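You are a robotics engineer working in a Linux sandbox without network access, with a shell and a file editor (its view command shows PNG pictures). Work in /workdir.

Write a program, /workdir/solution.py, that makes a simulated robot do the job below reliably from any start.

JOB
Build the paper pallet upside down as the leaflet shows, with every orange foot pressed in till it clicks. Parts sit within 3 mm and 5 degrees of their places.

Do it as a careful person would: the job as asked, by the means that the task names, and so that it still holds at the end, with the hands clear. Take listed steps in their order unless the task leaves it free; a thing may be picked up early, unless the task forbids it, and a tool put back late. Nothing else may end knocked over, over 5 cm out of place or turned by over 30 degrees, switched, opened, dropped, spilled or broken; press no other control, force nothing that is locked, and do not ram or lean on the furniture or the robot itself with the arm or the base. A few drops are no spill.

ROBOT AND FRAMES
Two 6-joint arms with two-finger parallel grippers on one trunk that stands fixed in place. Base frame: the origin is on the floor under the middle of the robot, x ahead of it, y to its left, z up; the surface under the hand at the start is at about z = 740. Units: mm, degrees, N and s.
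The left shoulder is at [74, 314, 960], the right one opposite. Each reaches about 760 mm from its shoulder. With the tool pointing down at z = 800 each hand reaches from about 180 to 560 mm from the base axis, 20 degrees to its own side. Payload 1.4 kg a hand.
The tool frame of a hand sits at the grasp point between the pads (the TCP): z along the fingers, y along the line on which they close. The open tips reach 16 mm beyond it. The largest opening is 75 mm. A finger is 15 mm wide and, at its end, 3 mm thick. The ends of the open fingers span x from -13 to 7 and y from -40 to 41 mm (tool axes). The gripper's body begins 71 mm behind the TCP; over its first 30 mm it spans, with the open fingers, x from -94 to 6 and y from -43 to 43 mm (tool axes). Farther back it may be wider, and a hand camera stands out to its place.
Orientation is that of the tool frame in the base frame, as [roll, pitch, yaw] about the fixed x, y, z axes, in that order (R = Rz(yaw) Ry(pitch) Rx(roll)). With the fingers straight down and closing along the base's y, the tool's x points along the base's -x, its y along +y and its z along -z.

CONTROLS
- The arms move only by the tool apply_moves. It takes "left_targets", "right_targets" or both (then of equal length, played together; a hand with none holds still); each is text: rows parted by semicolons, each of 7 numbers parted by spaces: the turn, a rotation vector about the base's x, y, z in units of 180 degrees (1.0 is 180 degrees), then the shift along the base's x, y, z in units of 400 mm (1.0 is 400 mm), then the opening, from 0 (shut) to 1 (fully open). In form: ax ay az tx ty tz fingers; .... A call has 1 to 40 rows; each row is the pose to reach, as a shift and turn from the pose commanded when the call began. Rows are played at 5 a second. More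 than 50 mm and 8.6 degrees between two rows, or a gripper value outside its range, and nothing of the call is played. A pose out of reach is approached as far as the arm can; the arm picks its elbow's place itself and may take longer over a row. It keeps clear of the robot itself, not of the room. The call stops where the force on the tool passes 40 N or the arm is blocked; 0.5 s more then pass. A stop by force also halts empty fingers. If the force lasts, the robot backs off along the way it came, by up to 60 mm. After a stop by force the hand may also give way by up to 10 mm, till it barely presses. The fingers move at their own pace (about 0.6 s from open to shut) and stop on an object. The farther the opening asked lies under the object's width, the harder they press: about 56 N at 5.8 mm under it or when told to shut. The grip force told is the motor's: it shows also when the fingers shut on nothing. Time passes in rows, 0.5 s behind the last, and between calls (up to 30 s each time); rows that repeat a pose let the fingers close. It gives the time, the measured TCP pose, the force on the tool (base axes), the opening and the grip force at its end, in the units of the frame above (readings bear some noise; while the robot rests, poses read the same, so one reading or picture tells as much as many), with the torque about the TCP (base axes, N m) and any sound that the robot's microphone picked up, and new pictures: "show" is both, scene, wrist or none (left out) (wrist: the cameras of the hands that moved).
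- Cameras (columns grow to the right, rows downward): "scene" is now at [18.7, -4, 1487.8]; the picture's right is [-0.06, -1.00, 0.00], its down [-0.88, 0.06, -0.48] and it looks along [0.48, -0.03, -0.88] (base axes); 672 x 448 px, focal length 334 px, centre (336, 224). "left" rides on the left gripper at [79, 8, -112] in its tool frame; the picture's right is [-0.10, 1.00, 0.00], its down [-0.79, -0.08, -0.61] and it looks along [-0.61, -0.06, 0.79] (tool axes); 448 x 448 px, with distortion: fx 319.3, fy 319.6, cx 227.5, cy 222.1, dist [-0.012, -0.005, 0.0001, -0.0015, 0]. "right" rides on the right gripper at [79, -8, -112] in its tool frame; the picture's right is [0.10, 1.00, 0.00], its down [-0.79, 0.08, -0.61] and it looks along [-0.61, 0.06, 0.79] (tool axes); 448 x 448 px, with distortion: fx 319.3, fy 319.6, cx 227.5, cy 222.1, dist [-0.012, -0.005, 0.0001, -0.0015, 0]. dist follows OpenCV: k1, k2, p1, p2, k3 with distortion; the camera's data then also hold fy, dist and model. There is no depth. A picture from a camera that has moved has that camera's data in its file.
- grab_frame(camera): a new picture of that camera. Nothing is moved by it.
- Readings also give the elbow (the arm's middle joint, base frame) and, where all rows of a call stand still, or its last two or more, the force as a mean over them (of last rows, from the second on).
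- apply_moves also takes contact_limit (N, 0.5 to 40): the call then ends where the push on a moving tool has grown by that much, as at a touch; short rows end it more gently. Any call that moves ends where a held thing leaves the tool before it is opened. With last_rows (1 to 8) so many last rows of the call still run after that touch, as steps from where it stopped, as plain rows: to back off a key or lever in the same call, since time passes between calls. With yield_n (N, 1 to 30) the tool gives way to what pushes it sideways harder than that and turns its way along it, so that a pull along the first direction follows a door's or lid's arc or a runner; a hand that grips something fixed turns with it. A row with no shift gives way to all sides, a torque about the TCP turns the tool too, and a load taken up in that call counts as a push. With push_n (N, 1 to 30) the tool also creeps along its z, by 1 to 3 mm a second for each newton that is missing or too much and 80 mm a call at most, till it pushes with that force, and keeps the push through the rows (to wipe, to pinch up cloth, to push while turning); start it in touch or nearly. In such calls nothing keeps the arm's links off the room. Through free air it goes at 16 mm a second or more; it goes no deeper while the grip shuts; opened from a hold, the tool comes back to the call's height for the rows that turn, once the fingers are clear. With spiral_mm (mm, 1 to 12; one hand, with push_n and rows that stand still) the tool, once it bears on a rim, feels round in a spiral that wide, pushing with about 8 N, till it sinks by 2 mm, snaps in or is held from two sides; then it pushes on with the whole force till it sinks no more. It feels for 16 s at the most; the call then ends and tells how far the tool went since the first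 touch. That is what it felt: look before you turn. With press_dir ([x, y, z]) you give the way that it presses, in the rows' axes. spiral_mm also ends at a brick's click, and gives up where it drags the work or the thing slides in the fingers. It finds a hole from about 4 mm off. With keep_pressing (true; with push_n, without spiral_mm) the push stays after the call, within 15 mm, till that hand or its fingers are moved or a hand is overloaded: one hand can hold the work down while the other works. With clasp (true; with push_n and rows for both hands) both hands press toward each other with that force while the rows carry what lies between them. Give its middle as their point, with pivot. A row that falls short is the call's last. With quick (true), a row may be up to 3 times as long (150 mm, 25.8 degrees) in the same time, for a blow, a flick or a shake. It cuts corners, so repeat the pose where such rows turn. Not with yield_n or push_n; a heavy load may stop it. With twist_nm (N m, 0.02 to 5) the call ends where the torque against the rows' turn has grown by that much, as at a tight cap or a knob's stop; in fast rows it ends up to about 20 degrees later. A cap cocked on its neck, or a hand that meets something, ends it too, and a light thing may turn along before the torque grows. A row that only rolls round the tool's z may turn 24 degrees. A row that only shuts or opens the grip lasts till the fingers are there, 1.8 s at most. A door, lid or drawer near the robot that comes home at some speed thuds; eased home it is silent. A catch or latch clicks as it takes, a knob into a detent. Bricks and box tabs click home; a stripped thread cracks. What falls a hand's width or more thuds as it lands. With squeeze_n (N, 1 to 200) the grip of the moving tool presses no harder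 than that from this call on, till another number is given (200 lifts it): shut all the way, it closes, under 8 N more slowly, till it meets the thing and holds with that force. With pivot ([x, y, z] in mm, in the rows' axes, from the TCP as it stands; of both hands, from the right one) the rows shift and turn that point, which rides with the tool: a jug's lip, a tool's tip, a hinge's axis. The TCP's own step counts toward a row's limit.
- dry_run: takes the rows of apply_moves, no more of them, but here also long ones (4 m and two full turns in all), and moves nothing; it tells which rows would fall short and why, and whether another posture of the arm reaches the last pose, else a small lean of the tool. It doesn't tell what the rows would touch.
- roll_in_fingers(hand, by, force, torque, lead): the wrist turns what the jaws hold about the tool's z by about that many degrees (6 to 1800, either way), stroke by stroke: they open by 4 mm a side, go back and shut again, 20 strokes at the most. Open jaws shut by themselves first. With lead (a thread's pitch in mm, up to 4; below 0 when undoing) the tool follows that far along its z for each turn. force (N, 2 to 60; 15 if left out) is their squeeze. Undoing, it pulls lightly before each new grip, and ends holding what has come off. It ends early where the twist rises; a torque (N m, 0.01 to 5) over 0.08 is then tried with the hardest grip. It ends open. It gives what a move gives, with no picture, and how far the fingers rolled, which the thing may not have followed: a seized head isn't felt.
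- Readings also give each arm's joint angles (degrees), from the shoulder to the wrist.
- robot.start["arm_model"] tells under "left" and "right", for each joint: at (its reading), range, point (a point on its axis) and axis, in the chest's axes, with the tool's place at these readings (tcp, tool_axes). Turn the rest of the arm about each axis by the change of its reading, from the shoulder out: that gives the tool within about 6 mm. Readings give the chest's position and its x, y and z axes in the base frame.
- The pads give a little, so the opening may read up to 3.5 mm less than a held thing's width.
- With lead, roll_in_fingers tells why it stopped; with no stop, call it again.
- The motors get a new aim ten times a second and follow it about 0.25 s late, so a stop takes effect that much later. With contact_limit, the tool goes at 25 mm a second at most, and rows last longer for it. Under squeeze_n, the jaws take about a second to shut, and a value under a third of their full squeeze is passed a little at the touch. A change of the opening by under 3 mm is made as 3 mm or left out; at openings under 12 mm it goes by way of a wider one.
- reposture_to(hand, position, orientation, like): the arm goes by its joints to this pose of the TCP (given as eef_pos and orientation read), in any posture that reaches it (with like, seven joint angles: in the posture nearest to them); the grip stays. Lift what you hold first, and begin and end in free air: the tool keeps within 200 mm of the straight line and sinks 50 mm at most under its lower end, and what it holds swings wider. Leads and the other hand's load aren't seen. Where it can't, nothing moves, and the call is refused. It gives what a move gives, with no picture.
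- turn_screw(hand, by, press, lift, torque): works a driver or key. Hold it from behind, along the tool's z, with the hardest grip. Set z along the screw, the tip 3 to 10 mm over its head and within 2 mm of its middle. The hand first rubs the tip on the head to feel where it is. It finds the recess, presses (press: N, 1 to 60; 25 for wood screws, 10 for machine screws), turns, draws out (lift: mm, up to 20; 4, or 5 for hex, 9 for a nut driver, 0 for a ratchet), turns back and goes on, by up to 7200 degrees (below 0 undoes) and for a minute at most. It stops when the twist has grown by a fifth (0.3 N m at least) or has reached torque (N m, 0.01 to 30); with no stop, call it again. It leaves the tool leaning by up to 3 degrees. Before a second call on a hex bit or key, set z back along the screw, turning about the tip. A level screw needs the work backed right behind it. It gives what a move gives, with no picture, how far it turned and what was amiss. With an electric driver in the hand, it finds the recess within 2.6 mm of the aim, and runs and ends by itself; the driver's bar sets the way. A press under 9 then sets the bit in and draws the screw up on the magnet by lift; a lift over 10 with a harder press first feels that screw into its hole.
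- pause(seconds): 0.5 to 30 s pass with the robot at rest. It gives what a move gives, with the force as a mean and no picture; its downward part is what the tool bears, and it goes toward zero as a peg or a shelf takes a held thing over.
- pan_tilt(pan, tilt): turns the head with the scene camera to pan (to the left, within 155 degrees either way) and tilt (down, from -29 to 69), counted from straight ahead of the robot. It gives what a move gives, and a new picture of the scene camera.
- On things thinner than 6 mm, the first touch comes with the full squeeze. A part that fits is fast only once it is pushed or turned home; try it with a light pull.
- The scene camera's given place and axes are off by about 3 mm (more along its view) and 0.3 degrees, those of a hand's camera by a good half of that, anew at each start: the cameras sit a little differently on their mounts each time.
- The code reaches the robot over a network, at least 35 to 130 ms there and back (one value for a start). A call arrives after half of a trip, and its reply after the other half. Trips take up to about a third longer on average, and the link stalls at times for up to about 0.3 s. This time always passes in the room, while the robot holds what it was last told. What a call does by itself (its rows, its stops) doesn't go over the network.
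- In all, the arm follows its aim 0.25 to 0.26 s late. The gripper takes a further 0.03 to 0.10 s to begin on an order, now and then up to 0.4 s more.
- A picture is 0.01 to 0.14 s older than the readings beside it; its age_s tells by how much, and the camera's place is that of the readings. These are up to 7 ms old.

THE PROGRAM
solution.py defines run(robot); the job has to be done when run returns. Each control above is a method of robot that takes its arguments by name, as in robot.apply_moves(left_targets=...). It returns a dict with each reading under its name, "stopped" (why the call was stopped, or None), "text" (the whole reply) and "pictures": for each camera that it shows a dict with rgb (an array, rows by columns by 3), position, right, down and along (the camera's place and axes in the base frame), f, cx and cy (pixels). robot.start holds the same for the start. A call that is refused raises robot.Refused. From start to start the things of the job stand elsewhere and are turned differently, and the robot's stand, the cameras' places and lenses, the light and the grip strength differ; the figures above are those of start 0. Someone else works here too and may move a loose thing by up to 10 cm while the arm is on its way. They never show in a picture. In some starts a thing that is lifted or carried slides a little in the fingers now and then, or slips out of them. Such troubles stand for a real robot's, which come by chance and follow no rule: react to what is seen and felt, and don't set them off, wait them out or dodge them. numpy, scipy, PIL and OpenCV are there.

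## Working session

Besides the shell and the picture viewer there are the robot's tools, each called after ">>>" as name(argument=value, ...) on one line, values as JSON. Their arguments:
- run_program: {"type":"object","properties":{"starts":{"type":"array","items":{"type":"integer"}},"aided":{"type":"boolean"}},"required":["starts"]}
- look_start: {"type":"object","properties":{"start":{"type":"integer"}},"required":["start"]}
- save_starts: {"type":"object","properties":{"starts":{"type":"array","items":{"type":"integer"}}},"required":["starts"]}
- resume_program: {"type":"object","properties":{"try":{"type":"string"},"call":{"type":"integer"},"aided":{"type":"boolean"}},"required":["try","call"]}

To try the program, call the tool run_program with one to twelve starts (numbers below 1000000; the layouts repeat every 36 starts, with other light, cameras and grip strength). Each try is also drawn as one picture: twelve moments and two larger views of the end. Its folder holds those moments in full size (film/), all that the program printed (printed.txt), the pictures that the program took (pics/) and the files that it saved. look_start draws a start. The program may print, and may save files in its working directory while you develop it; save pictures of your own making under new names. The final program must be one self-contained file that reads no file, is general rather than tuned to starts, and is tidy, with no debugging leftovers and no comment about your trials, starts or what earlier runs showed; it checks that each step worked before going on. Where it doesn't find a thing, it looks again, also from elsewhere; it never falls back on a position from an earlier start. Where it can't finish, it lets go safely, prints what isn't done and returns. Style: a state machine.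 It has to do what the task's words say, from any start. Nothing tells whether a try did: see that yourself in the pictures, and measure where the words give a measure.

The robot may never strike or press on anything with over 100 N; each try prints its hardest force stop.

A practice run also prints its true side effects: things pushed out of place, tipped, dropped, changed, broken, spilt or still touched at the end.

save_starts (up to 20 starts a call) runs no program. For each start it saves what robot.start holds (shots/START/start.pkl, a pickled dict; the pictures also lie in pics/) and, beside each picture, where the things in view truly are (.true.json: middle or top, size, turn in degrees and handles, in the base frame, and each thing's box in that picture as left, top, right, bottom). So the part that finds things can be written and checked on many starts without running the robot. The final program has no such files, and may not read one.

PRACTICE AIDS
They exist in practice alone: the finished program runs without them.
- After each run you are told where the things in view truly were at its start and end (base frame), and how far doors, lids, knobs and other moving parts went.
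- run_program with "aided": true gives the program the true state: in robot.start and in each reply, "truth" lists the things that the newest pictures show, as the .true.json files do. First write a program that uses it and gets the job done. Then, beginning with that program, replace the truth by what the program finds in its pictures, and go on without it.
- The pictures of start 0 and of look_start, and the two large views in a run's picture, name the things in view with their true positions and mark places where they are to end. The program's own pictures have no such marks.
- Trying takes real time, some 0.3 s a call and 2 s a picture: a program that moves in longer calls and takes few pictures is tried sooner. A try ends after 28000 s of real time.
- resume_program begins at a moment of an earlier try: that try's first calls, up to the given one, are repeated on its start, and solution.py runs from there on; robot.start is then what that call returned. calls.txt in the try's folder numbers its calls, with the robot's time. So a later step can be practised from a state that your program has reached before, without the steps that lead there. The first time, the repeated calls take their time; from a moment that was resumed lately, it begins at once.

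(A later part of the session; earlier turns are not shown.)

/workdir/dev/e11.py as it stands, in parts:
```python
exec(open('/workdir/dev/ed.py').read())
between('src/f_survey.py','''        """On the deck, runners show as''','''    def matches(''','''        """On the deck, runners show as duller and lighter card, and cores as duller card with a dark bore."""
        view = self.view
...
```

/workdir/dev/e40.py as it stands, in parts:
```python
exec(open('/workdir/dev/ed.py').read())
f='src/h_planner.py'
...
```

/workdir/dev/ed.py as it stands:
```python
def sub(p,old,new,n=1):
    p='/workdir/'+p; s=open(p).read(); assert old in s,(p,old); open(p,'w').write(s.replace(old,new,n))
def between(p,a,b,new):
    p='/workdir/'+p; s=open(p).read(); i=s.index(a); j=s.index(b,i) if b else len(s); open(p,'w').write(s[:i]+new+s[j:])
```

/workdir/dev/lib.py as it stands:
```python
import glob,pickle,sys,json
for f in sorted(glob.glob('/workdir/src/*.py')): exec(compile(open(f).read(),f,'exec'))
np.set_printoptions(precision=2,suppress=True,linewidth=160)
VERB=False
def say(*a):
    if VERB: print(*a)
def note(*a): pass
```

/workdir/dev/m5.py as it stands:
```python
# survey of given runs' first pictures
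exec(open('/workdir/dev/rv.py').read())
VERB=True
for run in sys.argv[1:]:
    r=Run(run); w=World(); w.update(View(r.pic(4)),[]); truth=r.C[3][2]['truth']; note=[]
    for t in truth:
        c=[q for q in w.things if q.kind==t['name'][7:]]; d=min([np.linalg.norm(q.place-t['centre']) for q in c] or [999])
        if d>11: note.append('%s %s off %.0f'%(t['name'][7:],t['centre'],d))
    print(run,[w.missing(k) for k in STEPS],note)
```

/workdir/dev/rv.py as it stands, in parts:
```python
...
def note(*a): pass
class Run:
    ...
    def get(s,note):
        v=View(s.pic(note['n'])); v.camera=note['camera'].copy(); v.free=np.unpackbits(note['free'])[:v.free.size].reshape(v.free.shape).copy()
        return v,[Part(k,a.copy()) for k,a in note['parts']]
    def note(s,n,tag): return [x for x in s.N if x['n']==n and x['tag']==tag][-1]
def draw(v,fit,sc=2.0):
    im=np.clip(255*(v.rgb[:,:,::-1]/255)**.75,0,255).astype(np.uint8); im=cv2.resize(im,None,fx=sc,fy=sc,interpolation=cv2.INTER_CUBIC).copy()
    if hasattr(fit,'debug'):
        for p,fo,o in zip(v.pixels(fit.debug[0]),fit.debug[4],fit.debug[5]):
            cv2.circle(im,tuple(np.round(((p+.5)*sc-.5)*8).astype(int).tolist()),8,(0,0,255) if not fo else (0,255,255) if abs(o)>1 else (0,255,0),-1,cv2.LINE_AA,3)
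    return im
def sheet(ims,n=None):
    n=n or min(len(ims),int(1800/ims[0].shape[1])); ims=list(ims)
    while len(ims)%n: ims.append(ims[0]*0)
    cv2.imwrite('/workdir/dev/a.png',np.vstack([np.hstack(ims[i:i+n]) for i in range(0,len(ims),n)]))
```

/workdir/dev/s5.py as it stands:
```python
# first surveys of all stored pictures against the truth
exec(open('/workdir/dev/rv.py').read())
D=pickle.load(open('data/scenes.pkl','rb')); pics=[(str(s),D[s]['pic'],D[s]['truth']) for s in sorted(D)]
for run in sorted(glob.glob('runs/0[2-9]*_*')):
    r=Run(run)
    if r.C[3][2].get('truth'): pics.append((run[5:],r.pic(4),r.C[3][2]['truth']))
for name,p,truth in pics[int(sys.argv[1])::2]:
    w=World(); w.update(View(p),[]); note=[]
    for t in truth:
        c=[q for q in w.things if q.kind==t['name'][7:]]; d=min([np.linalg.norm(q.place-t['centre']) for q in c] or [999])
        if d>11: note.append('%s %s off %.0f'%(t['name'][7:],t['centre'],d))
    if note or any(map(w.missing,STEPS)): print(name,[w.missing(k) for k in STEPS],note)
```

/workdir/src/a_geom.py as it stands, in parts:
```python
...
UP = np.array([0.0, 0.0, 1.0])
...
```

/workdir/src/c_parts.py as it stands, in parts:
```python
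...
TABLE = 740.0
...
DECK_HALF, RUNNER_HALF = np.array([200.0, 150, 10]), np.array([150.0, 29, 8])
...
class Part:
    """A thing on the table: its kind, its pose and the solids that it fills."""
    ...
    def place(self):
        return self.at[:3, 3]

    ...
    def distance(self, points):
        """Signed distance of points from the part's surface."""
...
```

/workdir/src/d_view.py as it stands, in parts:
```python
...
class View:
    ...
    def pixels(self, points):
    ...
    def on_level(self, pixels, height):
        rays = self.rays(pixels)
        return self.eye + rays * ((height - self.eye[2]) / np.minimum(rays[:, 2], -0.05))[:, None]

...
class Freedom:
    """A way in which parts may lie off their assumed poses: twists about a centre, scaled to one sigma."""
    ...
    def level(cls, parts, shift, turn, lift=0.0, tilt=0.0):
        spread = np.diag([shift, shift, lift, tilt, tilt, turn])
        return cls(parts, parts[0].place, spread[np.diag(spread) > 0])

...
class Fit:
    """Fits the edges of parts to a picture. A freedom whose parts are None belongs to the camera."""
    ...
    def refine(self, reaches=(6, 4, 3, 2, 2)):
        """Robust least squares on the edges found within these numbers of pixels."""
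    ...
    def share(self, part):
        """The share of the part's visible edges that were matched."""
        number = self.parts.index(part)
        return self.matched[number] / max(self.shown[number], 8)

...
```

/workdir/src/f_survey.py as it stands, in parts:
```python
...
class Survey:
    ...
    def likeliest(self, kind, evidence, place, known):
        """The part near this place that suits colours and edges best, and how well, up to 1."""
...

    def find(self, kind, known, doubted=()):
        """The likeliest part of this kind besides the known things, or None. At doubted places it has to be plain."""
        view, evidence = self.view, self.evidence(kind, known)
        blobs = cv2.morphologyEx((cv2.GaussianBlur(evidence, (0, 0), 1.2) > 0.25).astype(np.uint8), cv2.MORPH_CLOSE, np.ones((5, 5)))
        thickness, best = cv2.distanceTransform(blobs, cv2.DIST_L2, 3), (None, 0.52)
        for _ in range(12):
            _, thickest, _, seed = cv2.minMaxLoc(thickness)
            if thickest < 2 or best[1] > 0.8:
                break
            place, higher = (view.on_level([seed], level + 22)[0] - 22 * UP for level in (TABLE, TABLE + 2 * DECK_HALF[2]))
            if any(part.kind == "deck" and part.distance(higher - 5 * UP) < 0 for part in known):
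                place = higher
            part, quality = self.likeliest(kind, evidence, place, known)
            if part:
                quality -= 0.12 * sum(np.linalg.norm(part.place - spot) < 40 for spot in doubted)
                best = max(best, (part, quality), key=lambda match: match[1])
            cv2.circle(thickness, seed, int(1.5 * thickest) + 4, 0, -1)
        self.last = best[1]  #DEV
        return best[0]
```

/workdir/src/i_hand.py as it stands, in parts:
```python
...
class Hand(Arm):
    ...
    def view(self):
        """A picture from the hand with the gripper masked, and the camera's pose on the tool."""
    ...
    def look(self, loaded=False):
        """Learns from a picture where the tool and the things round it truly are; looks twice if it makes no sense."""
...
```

```bash
cd /workdir && python - <<'E'
exec(open('/workdir/dev/ed.py').read())
between('src/f_survey.py','''            place, higher = (view.on_level''','''            if part:
                quality -=''','''            place = self.beneath(seed, known)
            part, quality = self.likeliest(kind, evidence, place, known)
            middle = self.beneath(view.pixels(part.place), known) if part else place
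            if abs(middle[2] - place[2]) > 1:
                part, quality = self.likeliest(kind, evidence, middle, known)
''')
sub('src/f_survey.py','''    def find(self, kind''','''    def beneath(self, pixel, known):
        """The point of the table or the deck on which a part that is seen at this pixel rests."""
        low, high = (self.view.on_level([pixel], level + 22)[0] - 22 * UP for level in (TABLE, TABLE + 2 * DECK_HALF[2]))
        return high if any(part.kind == "deck" and part.distance(high - 5 * UP) < 0 for part in known) else low

    def find(self, kind''')
E
python dev/m5.py runs/033_start116 | grep -v "found foot\|found core"; (python dev/s5.py 0 > dev/o0.txt & python dev/s5.py 1 > dev/o1.txt; wait); cat dev/o0.txt dev/o1.txt | cut -c1-150;  python dev/build.py && python dev/smoke.py runs/021_start9 140 2>&1 | tail -2
```

```text
deck 0.018014371806970075 0.9409448818897638
found runner [ 486.21 -291.54  748.  ] [0. 0. 1.] 0.94
found runner [ 536.78 -386.17  748.  ] [0. 0. 1.] 0.93
found runner [ 494.31 -569.45  748.  ] [0. 0. 1.] 0.94
runs/033_start116 [0, 0, 0] []
2472 lines
calls 133 robot s 274.3 real s 22 cpu 26
replayedTraceback (most recent call last):
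  File "/workdir/dev/s5.py", line 6, in <module>
    if r.C[3][2].get('truth'): pics.append((run[5:],r.pic(4),r.C[3][2]['truth']))
       ~~~^^^
IndexError: list index out of range
Traceback (most recent call last):
  File "/workdir/dev/s5.py", line 6, in <module>
    if r.C[3][2].get('truth'): pics.append((run[5:],r.pic(4),r.C[3][2]['truth']))
       ~~~^^^
IndexError: list index out of range
```

```bash
cd /workdir && sed -i "s/if r.C\[3\]\[2\].get('truth')/if len(r.C)>3 and r.C[2][0]=='pan_tilt' and r.C[3][2].get('truth')/" dev/s5.py; (python dev/s5.py 0 > dev/o0.txt & python dev/s5.py 1 > dev/o1.txt; wait); cat dev/o0.txt dev/o1.txt | cut -c1-150
```

```text
033_start118 [0, 0, 0] ['foot [438.0, 489.0, 761.0] off 11', 'foot [723.0, 503.0, 761.0] off 11', 'foot [465.0, 325.0, 761.0] off 11']
3 [0, 0, 0] ['foot [536.0, 468.0, 781.0] off 35']
13 [0, 0, 0] ['foot [499.0, 225.0, 761.0] off 25']
024_start3 [0, 0, 0] ['foot [536.0, 468.0, 781.0] off 34']
025_start39 [0, 0, 0] ['foot [536.0, 468.0, 781.0] off 36', 'foot [608.0, 474.0, 781.0] off 38']
033_start111 [0, 0, 0] ['foot [536.0, 468.0, 781.0] off 34', 'foot [608.0, 474.0, 781.0] off 36']
```

>>> run_program(starts=[108,116,135,152,168,175,179,141], aided=true)

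```text
start 108: the program ran to its end; ended at 1051 s after 560 calls; force stops 0; side effects: none; picture: runs/038_start108/film.png
truly, at the start (base frame, mm): pallet deck middle [468.0, -40.0, 750.0], turned -93.0 degrees; pallet core middle [314.0, 221.0, 770.0], turned 81.0 degrees; pallet core middle [288.0, 304.0, 770.0], turned 159.0 degrees; pallet core middle [381.0, 387.0, 770.0], turned 161.0 degrees; pallet core middle [370.0, 297.0, 770.0], turned -54.0 degrees; pallet core middle [478.0, 524.0, 770.0], turned -45.0 degrees; pallet core middle [548.0, 345.0, 770.0], turned -180.0 degrees; pallet runner middle [432.0, -293.0, 748.0], turned -90.0 degrees; pallet runner middle [464.0, -391.0, 748.0], turned -89.0 degrees; pallet foot middle [514.0, 221.0, 781.0], turned -81.0 degrees; pallet foot middle [764.0, 262.0, 761.0], turned -40.0 degrees; pallet foot middle [448.0, 383.0, 761.0], turned 170.0 degrees; pallet foot middle [587.0, 256.0, 761.0], turned -177.0 degrees; pallet foot middle [764.0, 421.0, 761.0], turned 125.0 degrees
truly, at the end (base frame, mm): pallet deck middle [470.0, -39.0, 750.0], turned -93.0 degrees; pallet core middle [580.0, -44.0, 780.0], turned 171.0 degrees; pallet runner middle [462.0, -198.0, 812.0], turned -93.0 degrees; pallet runner middle [471.0, -39.0, 812.0], turned -93.0 degrees; pallet runner middle [478.0, 120.0, 812.0], turned 87.0 degrees; pallet foot middle [368.0, 126.0, 791.0], turned -101.0 degrees; pallet foot middle [580.0, -45.0, 791.0], turned -31.0 degrees; pallet foot middle [587.0, 115.0, 791.0], turned -163.0 degrees; pallet foot middle [352.0, -194.0, 791.0], turned 99.0 degrees; pallet foot middle [572.0, -204.0, 791.0], turned 24.0 degrees; pallet foot middle [360.0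, -34.0, 791.0], turned -169.0 degrees
Trouble: a runner is gone from before the fingers
The pallet is built, and all six feet clicked.
calls 560 robot s 1051.1 real s 630 cpu 46

start 116: the program ran to its end; ended at 654 s after 310 calls; force stops 0; side effects: pp core0 on the floor; picture: runs/038_start116/film.png
truly, at the start (base frame, mm): pallet deck middle [525.0, -30.0, 750.0], turned -90.0 degrees; pallet core middle [336.0, 51.0, 770.0], turned -86.0 degrees; pallet core middle [375.0, 307.0, 770.0], turned 69.0 degrees; pallet core middle [420.0, 474.0, 770.0], turned 155.0 degrees; pallet core middle [704.0, 220.0, 770.0], turned -68.0 degrees; pallet core middle [352.0, 464.0, 770.0], turned -177.0 degrees; pallet core middle [486.0, 234.0, 770.0], turned -28.0 degrees; pallet runner middle [485.0, -293.0, 748.0], turned -93.0 degrees; pallet runner middle [535.0, -388.0, 748.0], turned -85.0 degrees; pallet foot middle [463.0, 391.0, 761.0], turned 101.0 degrees; pallet foot middle [569.0, 370.0, 761.0], turned 26.0 degrees; pallet foot middle [572.0, 238.0, 761.0], turned 136.0 degrees; pallet foot middle [731.0, 102.0, 761.0], turned 179.0 degrees; pallet foot middle [707.0, 313.0, 761.0], turned -20.0 degrees; pallet foot middle [721.0, 434.0, 761.0], turned 65.0 degrees
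truly, at the end (base frame, mm): pallet deck middle [507.0, -24.0, 750.0], turned -92.0 degrees; pallet core middle [531.0, -94.0, 21.0], turned -117.0 degrees; pallet core middle [403.0, 140.0, 780.0], turned -142.0 degrees; pallet core middle [623.0, 133.0, 780.0], turned 78.0 degrees; pallet core middle [616.0, -27.0, 780.0], turned -78.0 degrees; pallet core middle [397.0, -20.0, 780.0], turned 133.0 degrees; pallet core middle [392.0, -179.0, 780.0], turned -39.0 degrees; pallet runner middle [485.0, -293.0, 748.0], turned -93.0 degrees; pallet runner middle [535.0, -388.0, 748.0], turned -85.0 degrees; pallet runner middle [493.0, -570.0, 748.0], turned 114.0 degrees; pallet foot middle [463.0, 391.0, 761.0], turned 101.0 degrees; pallet foot middle [569.0, 370.0, 761.0], turned 26.0 degrees; pallet foot middle [572.0, 238.0, 761.0], turned 136.0 degrees; pallet foot middle [513.0, 504.0, 760.0], turned 48.0 degrees; pallet foot middle [707.0, 313.0, 761.0], turned -20.0 degrees; pallet foot middle [721.0, 434.0, 761.0], turned 65.0 degrees
Trouble: a core does not go in
Trouble: the right arm stopped: out of reach
Not done: 1 of the core parts not in place, 3 of the runner parts not in place, 6 of the foot parts not in place, 6 feet not clicked in
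calls 310 robot s 653.4 real s 369 cpu 45

start 135: the program ran to its end; ended at 1003 s after 517 calls; force stops 0; side effects: none; picture: runs/038_start135/film.png
truly, at the start (base frame, mm): pallet deck middle [375.0, -87.0, 750.0], turned 176.0 degrees; pallet core middle [224.0, 390.0, 770.0], turned 15.0 degrees; pallet core middle [348.0, 200.0, 770.0], turned -179.0 degrees; pallet core middle [259.0, 167.0, 770.0], turned -16.0 degrees; pallet core middle [309.0, 457.0, 770.0], turned -76.0 degrees; pallet core middle [237.0, 315.0, 770.0], turned -150.0 degrees; pallet core middle [401.0, 127.0, 770.0], turned 35.0 degrees; pallet runner middle [523.0, -309.0, 748.0], turned -96.0 degrees; pallet runner middle [349.0, -413.0, 748.0], turned 86.0 degrees; pallet runner middle [366.0, -553.0, 748.0], turned -73.0 degrees; pallet foot middle [577.0, 315.0, 761.0], turned -144.0 degrees; pallet foot middle [421.0, 369.0, 761.0], turned 158.0 degrees; pallet foot middle [541.0, 457.0, 761.0], turned -10.0 degrees; pallet foot middle [365.0, 513.0, 761.0], turned 172.0 degrees; pallet foot middle [570.0, 139.0, 761.0], turned -10.0 degrees; pallet foot middle [336.0, 306.0, 761.0], turned 55.0 degrees
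truly, at the end (base frame, mm): pallet deck middle [395.0, -102.0, 750.0], turned 176.0 degrees; pallet core middle [548.0, -223.0, 780.0], turned -18.0 degrees; pallet core middle [403.0, 8.0, 780.0], turned -96.0 degrees; pallet core middle [563.0, -3.0, 780.0], turned 153.0 degrees; pallet core middle [388.0, -211.0, 780.0], turned -49.0 degrees; pallet runner middle [395.0, -102.0, 812.0], turned -4.0 degrees; pallet runner middle [237.0, -91.0, 812.0], turned 176.0 degrees; pallet runner middle [555.0, -113.0, 812.0], turned -4.0 degrees; pallet foot middle [388.0, -212.0, 791.0], turned 112.0 degrees; pallet foot middle [403.0, 8.0, 791.0], turned -173.0 degrees; pallet foot middle [243.0, 19.0, 791.0], turned 136.0 degrees; pallet foot middle [228.0, -201.0, 791.0], turned 38.0 degrees; pallet foot middle [563.0, -4.0, 791.0], turned -173.0 degrees; pallet foot middle [547.0, -223.0, 791.0], turned -158.0 degrees
Trouble: a core is not where it was
Trouble: a runner is gone from before the fingers
The pallet is built, and all six feet clicked.
calls 517 robot s 1002.9 real s 623 cpu 59

start 152: the program ran to its end; ended at 1727 s after 875 calls; force stops 0; side effects: pp foot1 on the floor; pp core3 on the floor; pp foot5 on the floor; pp runner2 on the floor; picture: runs/038_start152/film.png
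truly, at the start (base frame, mm): pallet deck middle [525.0, -30.0, 750.0], turned -90.0 degrees; pallet core middle [336.0, 51.0, 770.0], turned -86.0 degrees; pallet core middle [375.0, 307.0, 770.0], turned 69.0 degrees; pallet core middle [420.0, 474.0, 770.0], turned 155.0 degrees; pallet core middle [704.0, 220.0, 770.0], turned -68.0 degrees; pallet core middle [352.0, 464.0, 770.0], turned -177.0 degrees; pallet core middle [486.0, 234.0, 770.0], turned -28.0 degrees; pallet runner middle [485.0, -293.0, 748.0], turned -93.0 degrees; pallet runner middle [535.0, -388.0, 748.0], turned -85.0 degrees; pallet foot middle [463.0, 391.0, 761.0], turned 101.0 degrees; pallet foot middle [569.0, 370.0, 761.0], turned 26.0 degrees; pallet foot middle [572.0, 238.0, 761.0], turned 136.0 degrees; pallet foot middle [731.0, 102.0, 761.0], turned 179.0 degrees; pallet foot middle [707.0, 313.0, 761.0], turned -20.0 degrees; pallet foot middle [721.0, 434.0, 761.0], turned 65.0 degrees
truly, at the end (base frame, mm): pallet deck middle [484.0, 167.0, 750.0], turned -54.0 degrees; pallet core middle [491.0, -27.0, 780.0], turned -40.0 degrees; pallet core middle [847.0, 883.0, 21.0], turned 99.0 degrees; pallet runner middle [485.0, 167.0, 812.0], turned -53.0 degrees; pallet runner middle [390.0, 296.0, 812.0], turned -54.0 degrees; pallet runner middle [590.0, 738.0, 29.0], turned 26.0 degrees; pallet foot middle [478.0, 361.0, 791.0], turned -99.0 degrees; pallet foot middle [301.0, 230.0, 791.0], turned 149.0 degrees; pallet foot middle [573.0, 232.0, 791.0], turned 86.0 degrees; pallet foot middle [396.0, 102.0, 791.0], turned -170.0 degrees
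Trouble: the left arm stopped: stopped in row 5 (left hand): the held thing left the tool; the commanded pose is now the measured one
Trouble: the deck is not where it was
Trouble: a core is not where it was
Trouble: a core is not where it was
Trouble: a core is not where it was
Trouble: a core is not where it was
Trouble: a core is not where it was
Trouble: a core is not where it was
Trouble: a core is not where it was
Trouble: a core is not where it was
Trouble: a core is not where it was
Trouble: a core is not where it was
Not done: 1 of the core parts not in place, 1 of the runner parts not in place, 2 of the foot parts not in place, 2 feet not clicked in
calls 875 robot s 1727.3 real s 1018 cpu 147

start 168: the program ran to its end; ended at 1025 s after 556 calls; force stops 0; side effects: none; picture: runs/038_start168/film.png
truly, at the start (base frame, mm): pallet deck middle [442.0, -54.0, 750.0], turned -176.0 degrees; pallet core middle [416.0, 270.0, 770.0], turned -127.0 degrees; pallet core middle [290.0, 366.0, 770.0], turned 45.0 degrees; pallet core middle [348.0, 450.0, 770.0], turned -66.0 degrees; pallet core middle [326.0, 255.0, 770.0], turned -17.0 degrees; pallet core middle [483.0, 179.0, 770.0], turned -23.0 degrees; pallet core middle [321.0, 155.0, 770.0], turned -166.0 degrees; pallet runner middle [462.0, -294.0, 748.0], turned 87.0 degrees; pallet runner middle [395.0, -384.0, 748.0], turned -90.0 degrees; pallet foot middle [277.0, 255.0, 761.0], turned 18.0 degrees; pallet foot middle [533.0, 346.0, 761.0], turned -81.0 degrees; pallet foot middle [572.0, 243.0, 761.0], turned 146.0 degrees; pallet foot middle [684.0, 362.0, 761.0], turned -13.0 degrees; pallet foot middle [436.0, 506.0, 761.0], turned 174.0 degrees
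truly, at the end (base frame, mm): pallet deck middle [412.0, -32.0, 750.0], turned -177.0 degrees; pallet core middle [258.0, -149.0, 780.0], turned 171.0 degrees; pallet core middle [407.0, 77.0, 780.0], turned 52.0 degrees; pallet core middle [577.0, -134.0, 780.0], turned -39.0 degrees; pallet core middle [567.0, 85.0, 780.0], turned -6.0 degrees; pallet core middle [416.0, -142.0, 780.0], turned 145.0 degrees; pallet runner middle [412.0, -33.0, 812.0], turned -177.0 degrees; pallet runner middle [252.0, -39.0, 812.0], turned 3.0 degrees; pallet runner middle [572.0, -24.0, 812.0], turned 2.0 degrees; pallet foot middle [417.0, -142.0, 791.0], turned -141.0 degrees; pallet foot middle [247.0, 70.0, 791.0], turned 166.0 degrees; pallet foot middle [567.0, 85.0, 791.0], turned -172.0 degrees; pallet foot middle [257.0, -149.0, 791.0], turned 79.0 degrees; pallet foot middle [577.0, -135.0, 791.0], turned 93.0 degrees; pallet foot middle [407.0, 78.0, 791.0], turned 97.0 degrees
Trouble: a foot is gone from before the fingers
The pallet is built, and all six feet clicked.
calls 556 robot s 1024.9 real s 614 cpu 44

start 175: the program ran to its end; ended at 1010 s after 557 calls; force stops 0; side effects: none; picture: runs/038_start175/film.png
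truly, at the start (base frame, mm): pallet deck middle [425.0, -30.0, 750.0], turned -90.0 degrees; pallet core middle [720.0, 266.0, 770.0], turned -139.0 degrees; pallet core middle [260.0, 219.0, 770.0], turned 147.0 degrees; pallet core middle [264.0, 381.0, 770.0], turned 75.0 degrees; pallet core middle [529.0, 502.0, 770.0], turned -121.0 degrees; pallet core middle [249.0, 295.0, 770.0], turned 27.0 degrees; pallet core middle [424.0, 465.0, 770.0], turned 176.0 degrees; pallet runner middle [408.0, -281.0, 748.0], turned -88.0 degrees; pallet runner middle [415.0, -369.0, 748.0], turned -94.0 degrees; pallet runner middle [432.0, -515.0, 748.0], turned -95.0 degrees; pallet foot middle [502.0, 222.0, 761.0], turned -128.0 degrees; pallet foot middle [486.0, 335.0, 781.0], turned -90.0 degrees; pallet foot middle [616.0, 203.0, 761.0], turned -161.0 degrees; pallet foot middle [383.0, 244.0, 761.0], turned -130.0 degrees; pallet foot middle [661.0, 394.0, 761.0], turned 76.0 degrees; pallet foot middle [352.0, 357.0, 761.0], turned -166.0 degrees
truly, at the end (base frame, mm): pallet deck middle [425.0, -30.0, 750.0], turned -90.0 degrees; pallet core middle [535.0, -190.0, 780.0], turned -157.0 degrees; pallet core middle [315.0, 130.0, 780.0], turned -106.0 degrees; pallet core middle [316.0, -190.0, 780.0], turned 121.0 degrees; pallet core middle [315.0, -29.0, 780.0], turned 99.0 degrees; pallet runner middle [426.0, -190.0, 812.0], turned -90.0 degrees; pallet runner middle [425.0, -30.0, 812.0], turned -90.0 degrees; pallet runner middle [426.0, 130.0, 812.0], turned -90.0 degrees; pallet foot middle [535.0, -190.0, 791.0], turned -61.0 degrees; pallet foot middle [315.0, 130.0, 791.0], turned -130.0 degrees; pallet foot middle [535.0, 130.0, 791.0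], turned 78.0 degrees; pallet foot middle [535.0, -30.0, 791.0], turned 61.0 degrees; pallet foot middle [315.0, -190.0, 791.0], turned 166.0 degrees; pallet foot middle [315.0, -30.0, 791.0], turned 114.0 degrees
Trouble: a core is gone from before the fingers
Trouble: a core does not sit in its place
Trouble: the left arm stopped: stopped in row 7 (left hand): the held thing left the tool; the commanded pose is now the measured one
The pallet is built, and all six feet clicked.
calls 557 robot s 1010.2 real s 623 cpu 46

start 179: the program ran to its end; ended at 1048 s after 567 calls; force stops 0; side effects: none; picture: runs/038_start179/film.png
truly, at the start (base frame, mm): pallet deck middle [475.0, 120.0, 750.0], turned -90.0 degrees; pallet core middle [313.0, 444.0, 770.0], turned -66.0 degrees; pallet core middle [334.0, 594.0, 770.0], turned 173.0 degrees; pallet core middle [577.0, 505.0, 770.0], turned 146.0 degrees; pallet core middle [290.0, 371.0, 770.0], turned -172.0 degrees; pallet core middle [388.0, 521.0, 770.0], turned -89.0 degrees; pallet runner middle [475.0, -142.0, 748.0], turned -90.0 degrees; pallet runner middle [498.0, -246.0, 748.0], turned 93.0 degrees; pallet runner middle [587.0, -405.0, 748.0], turned -93.0 degrees; pallet foot middle [633.0, 399.0, 761.0], turned -38.0 degrees; pallet foot middle [505.0, 428.0, 761.0], turned -88.0 degrees; pallet foot middle [682.0, 303.0, 761.0], turned -60.0 degrees; pallet foot middle [448.0, 385.0, 761.0], turned -9.0 degrees; pallet foot middle [442.0, 690.0, 761.0], turned 100.0 degrees; pallet foot middle [569.0, 647.0, 761.0], turned -142.0 degrees
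truly, at the end (base frame, mm): pallet deck middle [475.0, 120.0, 750.0], turned -90.0 degrees; pallet core middle [366.0, 280.0, 780.0], turned 94.0 degrees; pallet core middle [585.0, -40.0, 780.0], turned 92.0 degrees; pallet runner middle [476.0, 279.0, 812.0], turned -90.0 degrees; pallet runner middle [475.0, -40.0, 812.0], turned 90.0 degrees; pallet runner middle [476.0, 120.0, 812.0], turned -90.0 degrees; pallet foot middle [585.0, 280.0, 791.0], turned 140.0 degrees; pallet foot middle [365.0, -40.0, 791.0], turned 84.0 degrees; pallet foot middle [365.0, 280.0, 791.0], turned 152.0 degrees; pallet foot middle [585.0, 120.0, 791.0], turned -165.0 degrees; pallet foot middle [365.0, 120.0, 791.0], turned -145.0 degrees; pallet foot middle [585.0, -40.0, 791.0], turned -153.0 degrees
Trouble: the deck is not where it was
The pallet is built, and all six feet clicked.
calls 567 robot s 1048.1 real s 631 cpu 52

start 141: the program ran to its end; ended at 1243 s after 664 calls; force stops 0; side effects: none; picture: runs/038_start141/film.png
truly, at the start (base frame, mm): pallet deck middle [448.0, 34.0, 750.0], turned -90.0 degrees; pallet core middle [314.0, 524.0, 770.0], turned 144.0 degrees; pallet core middle [393.0, 539.0, 770.0], turned -72.0 degrees; pallet core middle [395.0, 295.0, 770.0], turned -58.0 degrees; pallet core middle [320.0, 311.0, 770.0], turned 92.0 degrees; pallet core middle [478.0, 348.0, 770.0], turned -74.0 degrees; pallet runner middle [498.0, -230.0, 748.0], turned -84.0 degrees; pallet runner middle [478.0, -334.0, 748.0], turned -95.0 degrees; pallet foot middle [679.0, 219.0, 761.0], turned 40.0 degrees; pallet foot middle [583.0, 334.0, 761.0], turned -154.0 degrees; pallet foot middle [695.0, 432.0, 761.0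], turned 91.0 degrees; pallet foot middle [693.0, 340.0, 761.0], turned -26.0 degrees; pallet foot middle [348.0, 409.0, 761.0], turned 159.0 degrees
truly, at the end (base frame, mm): pallet deck middle [449.0, 35.0, 750.0], turned -90.0 degrees; pallet core middle [558.0, -126.0, 780.0], turned 31.0 degrees; pallet core middle [559.0, 35.0, 780.0], turned -108.0 degrees; pallet runner middle [449.0, -125.0, 812.0], turned -90.0 degrees; pallet runner middle [449.0, 34.0, 812.0], turned -90.0 degrees; pallet runner middle [451.0, 195.0, 812.0], turned -91.0 degrees; pallet foot middle [558.0, -126.0, 791.0], turned -8.0 degrees; pallet foot middle [338.0, -125.0, 791.0], turned 146.0 degrees; pallet foot middle [340.0, 195.0, 791.0], turned 67.0 degrees; pallet foot middle [339.0, 35.0, 791.0], turned 143.0 degrees; pallet foot middle [559.0, 34.0, 791.0], turned 139.0 degrees; pallet foot middle [560.0, 194.0, 791.0], turned 137.0 degrees
Trouble: a foot is not where it was let go
The pallet is built, and all six feet clicked.
calls 664 robot s 1242.6 real s 714 cpu 65
```

```bash
cd /workdir && grep -n "PULL\|pulled\|PLAN\|TROUBLE\|CALL\|world" runs/038_start116/log.txt | cut -c1-150 | cut -d: -f2- | head -50
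```

```text
4    world [525.0, -30.0, 750.0] -90.0 [0.7 1.9] missing [0, 0, 0] bad []
18 PULL right [417.7 -26.8 763.9] [-39.1  -6.3   0. ] 2.0
26    pulled 15.626539669534724 [-15.2  -3.6  -7.5] [5.3 1.6 0.8]
27    pulled -2.1659141047107795 [ 2.3 -0.6 -7.9] [ 4.9  1.1 -0.2]
31    world [489.0, -34.0, 750.0] -90.0 [0.8 2.1] missing [0, 0, 0] bad []
31 PLAN foot left [732.6 100.8 761. ] -> [720.3 153.4 761. ]  a0 l0 s0 k0 3.5
42    world [489.0, -34.0, 750.0] -90.0 [0.8 2.1] missing [0, 0, 0] bad []
42 PLAN foot left [728.2 163.9 761. ] -> [510. 506. 761.]  a-34 l-132 s14 k0 4.5
58    world [489.0, -34.0, 750.0] -90.0 [0.8 2.1] missing [0, 0, 0] bad []
58 PLAN core left [376.1 309.6 770. ] -> [380.  128.2 780. ] slot a16 l0 s0 k0 0.1
79    world [489.0, -34.0, 750.0] -90.0 [0.2 1.3] missing [0, 0, 0] bad []
79 PLAN core right [317.7  51.8 770. ] -> [ 379.1 -192.6  780. ] slot a16 l-8 s0 k0 0.2
117 TROUBLE a core does not go in
127    CALL apply_moves {} {'heard': 'thud, thud'}
128    CALL apply_moves {} {'right hand out of reach, approached as far as the arm can': 'row 1 (row 1: joint 4 at its end (1 is at the shoulder);
128 TROUBLE the right arm stopped: out of reach
131    world [507.0, -24.0, 750.0] -92.0 [0.6 1.9] missing [1, 0, 0] bad []
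131 PLAN core left [352.6 466.8 770. ] -> [397.7 -18.6 780. ] slot a16 l-16 s0 k0 0.2
152    world [507.0, -24.0, 750.0] -92.0 [0.5 2.4] missing [1, 0, 0] bad []
152 PLAN core left [487.  234.8 770. ] -> [ 392.4 -178.   780. ] slot a16 l-32 s0 k0 0.6
173    world [507.0, -24.0, 750.0] -92.0 [0.2 2.4] missing [1, 0, 0] bad []
173 PLAN core left [421.5 476.2 770. ] -> [622.3 134.8 780. ] slot a16 l-32 s0 k0 0.6
194    world [507.0, -24.0, 750.0] -92.0 [-0.2  2.5] missing [1, 0, 0] bad [('foot', [709.0, 321.0, 761.0], ([707.0, 313.0, 761.0], 84))]
194 PLAN core left [704.5 222.3 770. ] -> [616.8 -24.9 780. ] slot a16 l-48 s0 k0 1.4
221    world [507.0, -24.0, 750.0] -92.0 [0.5 3.4] missing [1, 0, 0] bad []
241 PLAN core right [617.5 -26.  780. ] -> [ 612.9 -185.   780. ] slot a16 l-40 s0 k0 0.9
245    world [507.0, -24.0, 750.0] -92.0 [1.2 2.5] missing [1, 0, 0] bad []
265 PLAN core left [624.  135.7 780. ] -> [623.4 134.7 780. ] slot a16 l-32 s0 k0 0.8
269    world [507.0, -24.0, 750.0] -92.0 [1.2 2.4] missing [1, 0, 0] bad []
310    world [507.0, -24.0, 750.0] -92.0 [1.3 2.5] missing [1, 0, 0] bad []
```

View /workdir/runs/038_start116/film.png

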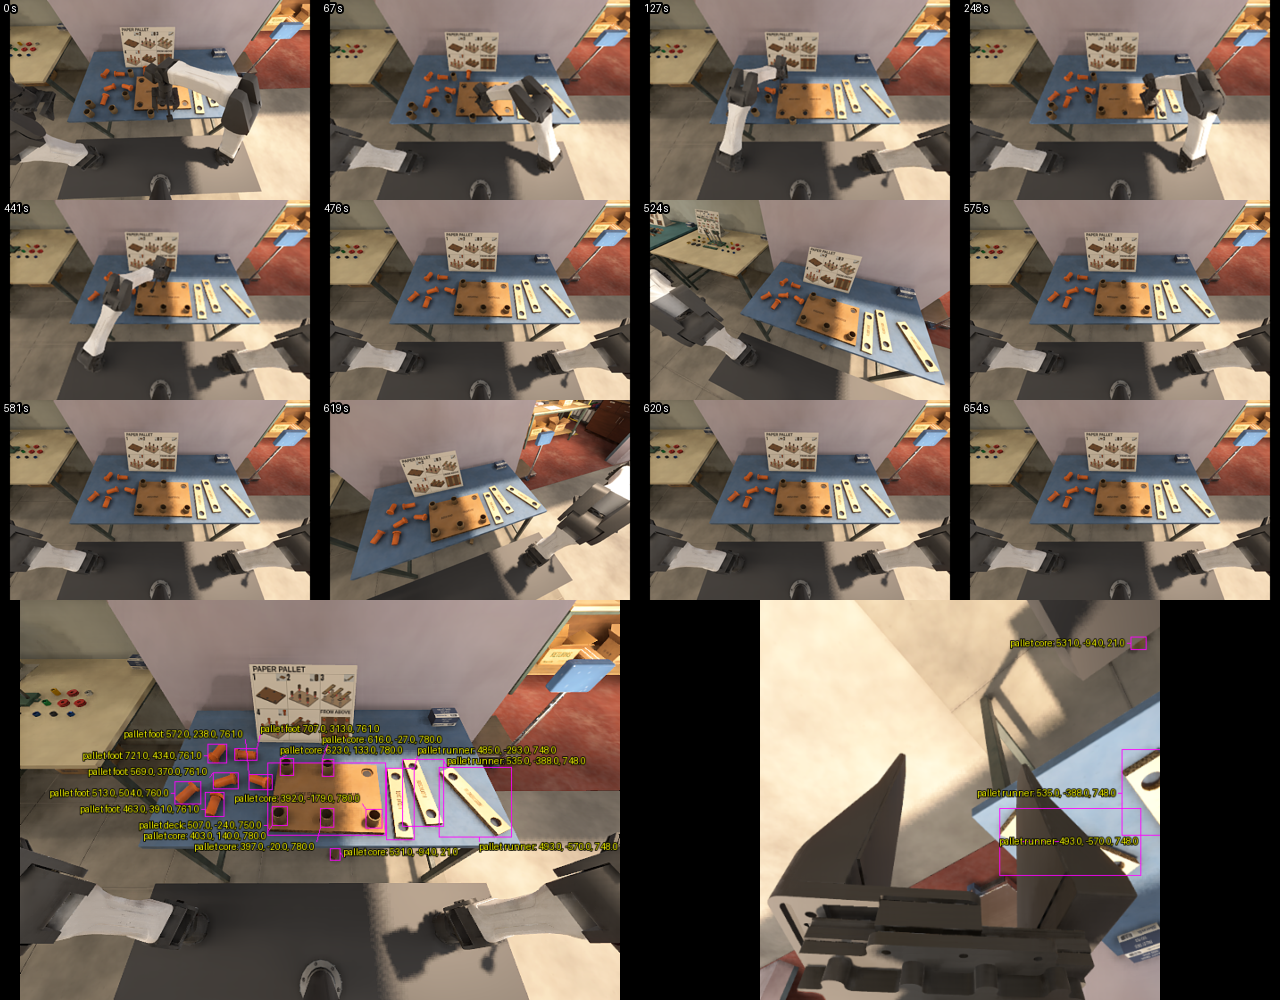

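```bash
cd /workdir && awk '$1>=79 && $1<=128' runs/038_start116/log.txt | cut -c1-175 | grep -v "room\|== " | head -90; python dev/ov.py runs/038_start116 81-126 0.5
```

```text
79 deck 0.7717420727549893 0.9478260869565217
79    world [489.0, -34.0, 750.0] -90.0 [0.2 1.3] missing [0, 0, 0] bad []
79 PLAN core right [317.7  51.8 770. ] -> [ 379.1 -192.6  780. ] slot a16 l-8 s0 k0 0.2
81    look d53/58 c5/5 c71/74 [-0.2 -0.9 -0.8 -0.2 -0.2 -0. ]
81    found [-0.2 -0.9  0.   0.   0.  -0. ] gap 8.1
83    look d46/51 c0/0 c61/71 [ 0.7 -2.1 -1.2 -0.3  0.1 -0.1]
84    approach [-0.2 -0.9 -1.4]
85    gripped 42.2
87       fit 0.67 [40.3] [-0.8  0.5 -1.  -0.4  0.5  0. ]
87       fit 0.79 [34.7] [-5.3 -0.9  6.4 -0.5 -2.  -0. ]
87    look d61/69 c20/21 c31/32 [ 1.  -0.5 -0.5 -0.  -0.1 -0.2]
89       fit 0.72 [29.8] [ 0.7  0.3 -0.4 -0.  -0.1 -0. ]
89       fit 0.64 [30.1] [ 0.9  0.9 -0.8  0.7  0.1  0. ]
89    look d80/84 r138/139 [-1.2  0.5  1.2  0.1  0.  -0. ]
89    way [-1.  -0.2  0. ] [ 1.   0.1 -0.1]
91       fit 0.76 [29.1] [ 0.  -0.  -0.2  0.1  0.   0. ]
91       fit 0.77 [29.1] [ 0.2  0.1 -0.2  0.3 -0.   0.1]
91    look d65/70 r102/105 [-0.5 -0.6 -0.3  0.   0.2 -0.2]
91    hover 0 miss [ 0.4 -0.8  0.8  0.4 -0.   0. ] error [ 0.5 -0.3  1.2  0.3 -0.1 -0.4] [ 0.3 -0.3  1.9]
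91       truth [380.0, -194.0, 793.0] tilt 10 mine-truth [-4.4 -1.7  5.7] my tilt 12.1 deck [489.0, -34.0] -90.0
93       fit 0.81 [28.8] [-0.2 -0.  -0.1 -0.1  0.  -0. ]
93    look d60/64 r72/72 [-0.4  0.2  1.8 -0.3  0.3 -0. ]
93    peck 0 [ 3.5  0.8 16.8 -0.3 -1.  -0. ] [16.8 16.7] [-5.1 -1.1 11.8]
93       truth [385.0, -192.0, 790.0] tilt 1 mine-truth [-1.4 -1.3  6.8] my tilt 1.0 deck [490.0, -34.0] -90.0
95       fit 0.79 [29.1] [ 0.1 -0.1  0.3 -0.   0.  -0. ]
95       fit 0.73 [29.1] [0.4 0.2 0.1 0.2 0.  0. ]
95    look d59/65 r106/108 [-0.4 -0.5  0.   0.   0.1 -0.1]
95    hover 1 miss [-0.8 -1.3  0.9  0.1 -0.2  0. ] error [ 0.7 -0.4  1.8  0.2 -0.3 -0.1] [ 0.1 -2.   3.1]
95       truth [378.0, -195.0, 793.0] tilt 10 mine-truth [-3.5 -2.5  5.8] my tilt 12.3 deck [490.0, -34.0] -90.0
97       fit 0.8 [28.8] [-0.1 -0.1  0.3  0.4 -1.2 -0. ]
97       fit 0.8 [28.8] [-0.2 -0.1  0.4  0.4 -1.3 -0. ]
97    look d53/60 r64/65 [-0.4  0.4  1.4 -0.3  0.3  0.1]
97    peck 1 [ 0.8 -0.8 16.9 -0.  -1.5  0. ] [16.9 16.9] [-4.5 -0.5 10.2]
97       truth [383.0, -193.0, 790.0] tilt 0 mine-truth [-2.  -1.9  6.9] my tilt 1.5 deck [490.0, -34.0] -90.0
99       fit 0.7 [28.8] [ 0.2  0.4  0.1  0.3 -0.2  0. ]
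99       fit 0.71 [28.8] [ 0.3  0.4  0.   0.4 -0.2  0.1]
99    look d65/74 r95/98 [-0.1 -0.4 -0.4 -0.   0.1 -0.1]
99    hover 2 miss [ 0.4  0.1 -0.5  0.4 -0.5  0. ] error [ 0.6 -0.2  1.3  0.2 -0.3 -0.3] [ 1.1 -0.8  0.9]
99       truth [382.0, -192.0, 792.0] tilt 11 mine-truth [-2.9 -2.9  5.4] my tilt 12.5 deck [490.0, -34.0] -90.0
101       fit 0.85 [28.8] [-0.  -0.1 -0.3  0.1 -0.3 -0. ]
101    look d60/65 r59/61 [-0.5  0.3  1.5 -0.1  0.2  0.1]
101    peck 2 [ 6.   1.2 16.6  0.1 -1.4 -0. ] [16.6 16.6] [-4.9 -0.6 11.1]
101       truth [388.0, -191.0, 790.0] tilt 0 mine-truth [-1.7 -2.1  6.6] my tilt 1.4 deck [490.0, -34.0] -90.0
103       fit 0.76 [28.8] [-0.4 -0.2  0.3 -0.2  0.3 -0. ]
103       fit 0.76 [28.8] [-0.5 -0.3  0.4 -0.3  0.3 -0. ]
103    look d49/55 r97/100 [-0.1 -0.3 -0.2 -0.   0.  -0.1]
103    hover 3 miss [ 0.1 -1.6  0.1  0.1  0.1  0. ] error [ 1.4 -0.9  1.3  0.4 -0.2 -0.4] [0.3 0.6 1.6]
103       truth [378.0, -192.0, 792.0] tilt 10 mine-truth [-3.2 -3.   6. ] my tilt 11.9 deck [490.0, -34.0] -90.0
105       fit 0.81 [28.8] [-0.  -0.1  0.3  0.6 -1.7  0. ]
105    look d55/60 r63/63 [-0.4  0.4  1.9 -0.3  0.3  0.1]
105    peck 3 [ 1.1 -0.1 16.8 -0.  -2.4 -0. ] [16.9 16.8] [-4.8 -1.7 10.5]
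105       truth [384.0, -192.0, 790.0] tilt 1 mine-truth [-2.5 -1.3  6.8] my tilt 2.4 deck [490.0, -33.0] -90.0
107       fit 0.79 [28.8] [ 0.2  0.1  0.1  0.1 -0.1  0. ]
107       fit 0.78 [28.8] [ 0.6  0.5 -0.1  0.4 -0.2  0.1]
107    look d42/44 r100/102 [-0.4 -0.6  0.1 -0.1  0.1 -0.1]
107    hover 4 miss [-1.1 -0.7  0.2  0.2 -0.2  0. ] error [ 0.5 -0.9  1.2  0.2 -0.1 -0.2] [ 1.5 -0.2  1.7]
107       truth [380.0, -196.0, 792.0] tilt 11 mine-truth [-3.8 -2.2  6.1] my tilt 12.2 deck [490.0, -33.0] -90.0
109       fit 0.62 [27.5] [ 0.6  0.2  0.3  1.  -4.6 -0.1]
109       fit 0.82 [26.8] [-0.1  0.1  1.2  1.  -5.7 -0.2]
109    look d54/60 r54/55 [-0.3  0.7  2.2 -0.2  0.1  0.1]
109    peck 4 [-0.8 -0.6 17.2  1.2 -5.7 -0. ] [17.3 17. ] [-5.9 -1.  10.3]
109       truth [382.0, -192.0, 788.0] tilt 5 mine-truth [-2.1 -2.   9.2] my tilt 5.8 deck [490.0, -33.0] -90.0
111       fit 0.76 [27.8] [ 0.6 -0.5  0.3  0.1 -1.2 -0.1]
111       fit 0.58 [26.8] [-1.1  0.6  0.6  1.8  0.6  0.3]
111    look d64/68 r70/71 [-0.2 -0.4 -0.2 -0.1  0.1 -0. ]
111    hover 5 miss [ 0.7 -0.4  0.   0.1 -1.2 -0. ] error [ 0.1 -0.2  0.9  0.1 -0.1 -0.4] [-0.3 -1.1  2.6]
111       truth [383.0, -189.0, 790.0] tilt 12 mine-truth [-3.8 -2.6  7.8] my tilt 13.2 deck [490.0, -33.0] -90.0
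113       fit 0.71 [27.8] [-0.5 -0.   0.7 -0.   0.2  0. ]
113       fit 0.69 [27.8] [-0.5  1.3  0.4  2.1  0.4 -0.1]
113    look d59/64 r52/52 [-0.3  0.3  2.1 -0.3  0.1  0.1]
113    peck 5 [ 7.   2.7 19.4 -0.5 -1.  -0. ] [19.4 19.4] [-3.9 -1.  11.1]
113       truth [390.0, -189.0, 790.0] tilt 1 mine-truth [-2.5 -1.7  9.4] my tilt 1.1 deck [490.0, -33.0] -90.0
115       fit 0.77 [27.8] [-0.1  0.1 -0.1  0.1 -0.3  0. ]
115       fit 0.78 [27.8] [-0.   0.1 -0.1  0.3 -0.4  0. ]
115    look d46/50 r65/69 [-0.2 -0.3  0.2 -0.   0.1 -0.1]
115    hover 6 miss [ 1.3  0.3  1.6  0.5 -0.6  0. ] error [ 1.3  0.3  2.3  0.3 -0.3 -0. ] [-0.1 -0.4  0.4]
115       truth [378.0, -193.0, 791.0] tilt 11 mine-truth [-4.3 -1.9  8.4] my tilt 12.7 deck [490.0, -33.0] -90.0
117       fit 0.44 [26.6] [ 2.   1.3 -3.1  1.1 -3.2 -0.1]
117       fit 0.62 [26.5] [  1.8   0.3   0.8   3.9 -11.9  -0.2]
117    look d40/44 r53/53 [-0.6  0.2  1.7 -0.4  0.1  0.1]
117    peck 6 [ -6.1  -3.6  13.4   3.2 -11.   -0. ] [14.  12.8] [-4.4 -1.7  7.1]
117       truth [376.0, -195.0, 784.0] tilt 12 mine-truth [-1.7 -1.9  9.4] my tilt 11.5 deck [490.0, -33.0] -90.0
117 TROUBLE a core does not go in
120       fit 0.63 [34.1] [ 0.7  1.4 -0.4  0.9 -0.6  0.4]
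120       fit 0.69 [61.1] [ 0.6 -0.3 -4.9  3.9 -5.3  2. ]
120    look d62/68 c3/5 c13/13 [-0.5  0.1 -0.7 -0.1  0.   0.1]
122       fit 0.3 [33.5] [-0.6  3.   0.7 -0.1  1.1  0. ]
122       fit 0.98 [31.5] [ -6.9   0.3 -11.7   1.   -4.4  -0.3]
122    look d34/37 [ 0.7  0.   1.   0.  -0.1 -0. ]
122    down [-12.1   1.5   6.5   1.6  -2.6  -0.8] 5.4
```

View /workdir/dev/a.png

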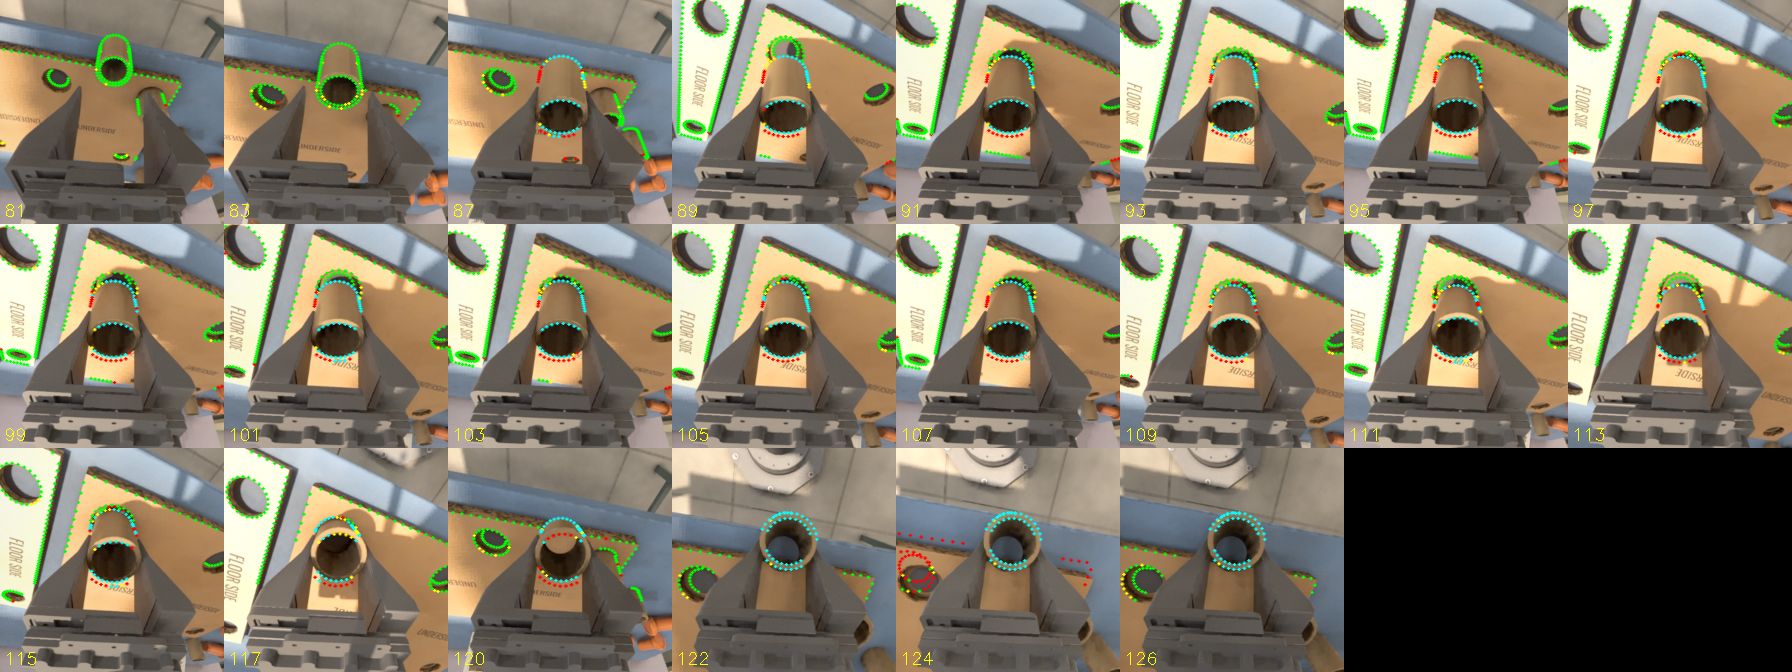

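```bash
cd /workdir && cat > dev/m7.py <<'E'
exec(open('/workdir/dev/rv.py').read())
r=Run(sys.argv[1]); ims=[]
for n in map(int,sys.argv[2:]):
  for x in [x for x in r.N if x['n']==n and x['tag']=='part']:
    v,parts=r.get(x); look=r.note(n,'look'); p=parts[0]
    fit=Fit(v,[p],[Freedom.level([p],.01,.01)],[Part(k,a) for k,a in look['parts']]).refine((2,)); k=fit.debug[2]; good=fit.debug[4]&(abs(fit.debug[5])<1)
    print(n,fit.share(p),{int(a):(int(good[k==a].sum()),int((k==a).sum())) for a in set(k)})
    ims.append(draw(v,fit,3)[200:950,400:1000])
sheet(ims)
E
python dev/m7.py runs/038_start116 87 91
```

```text
87 0.6699751861042184 {6: (30, 41), 7: (11, 21)}
87 0.818443804034582 {6: (16, 37), 7: (18, 18)}
91 0.7491408934707902 {6: (16, 37), 7: (17, 18)}
```

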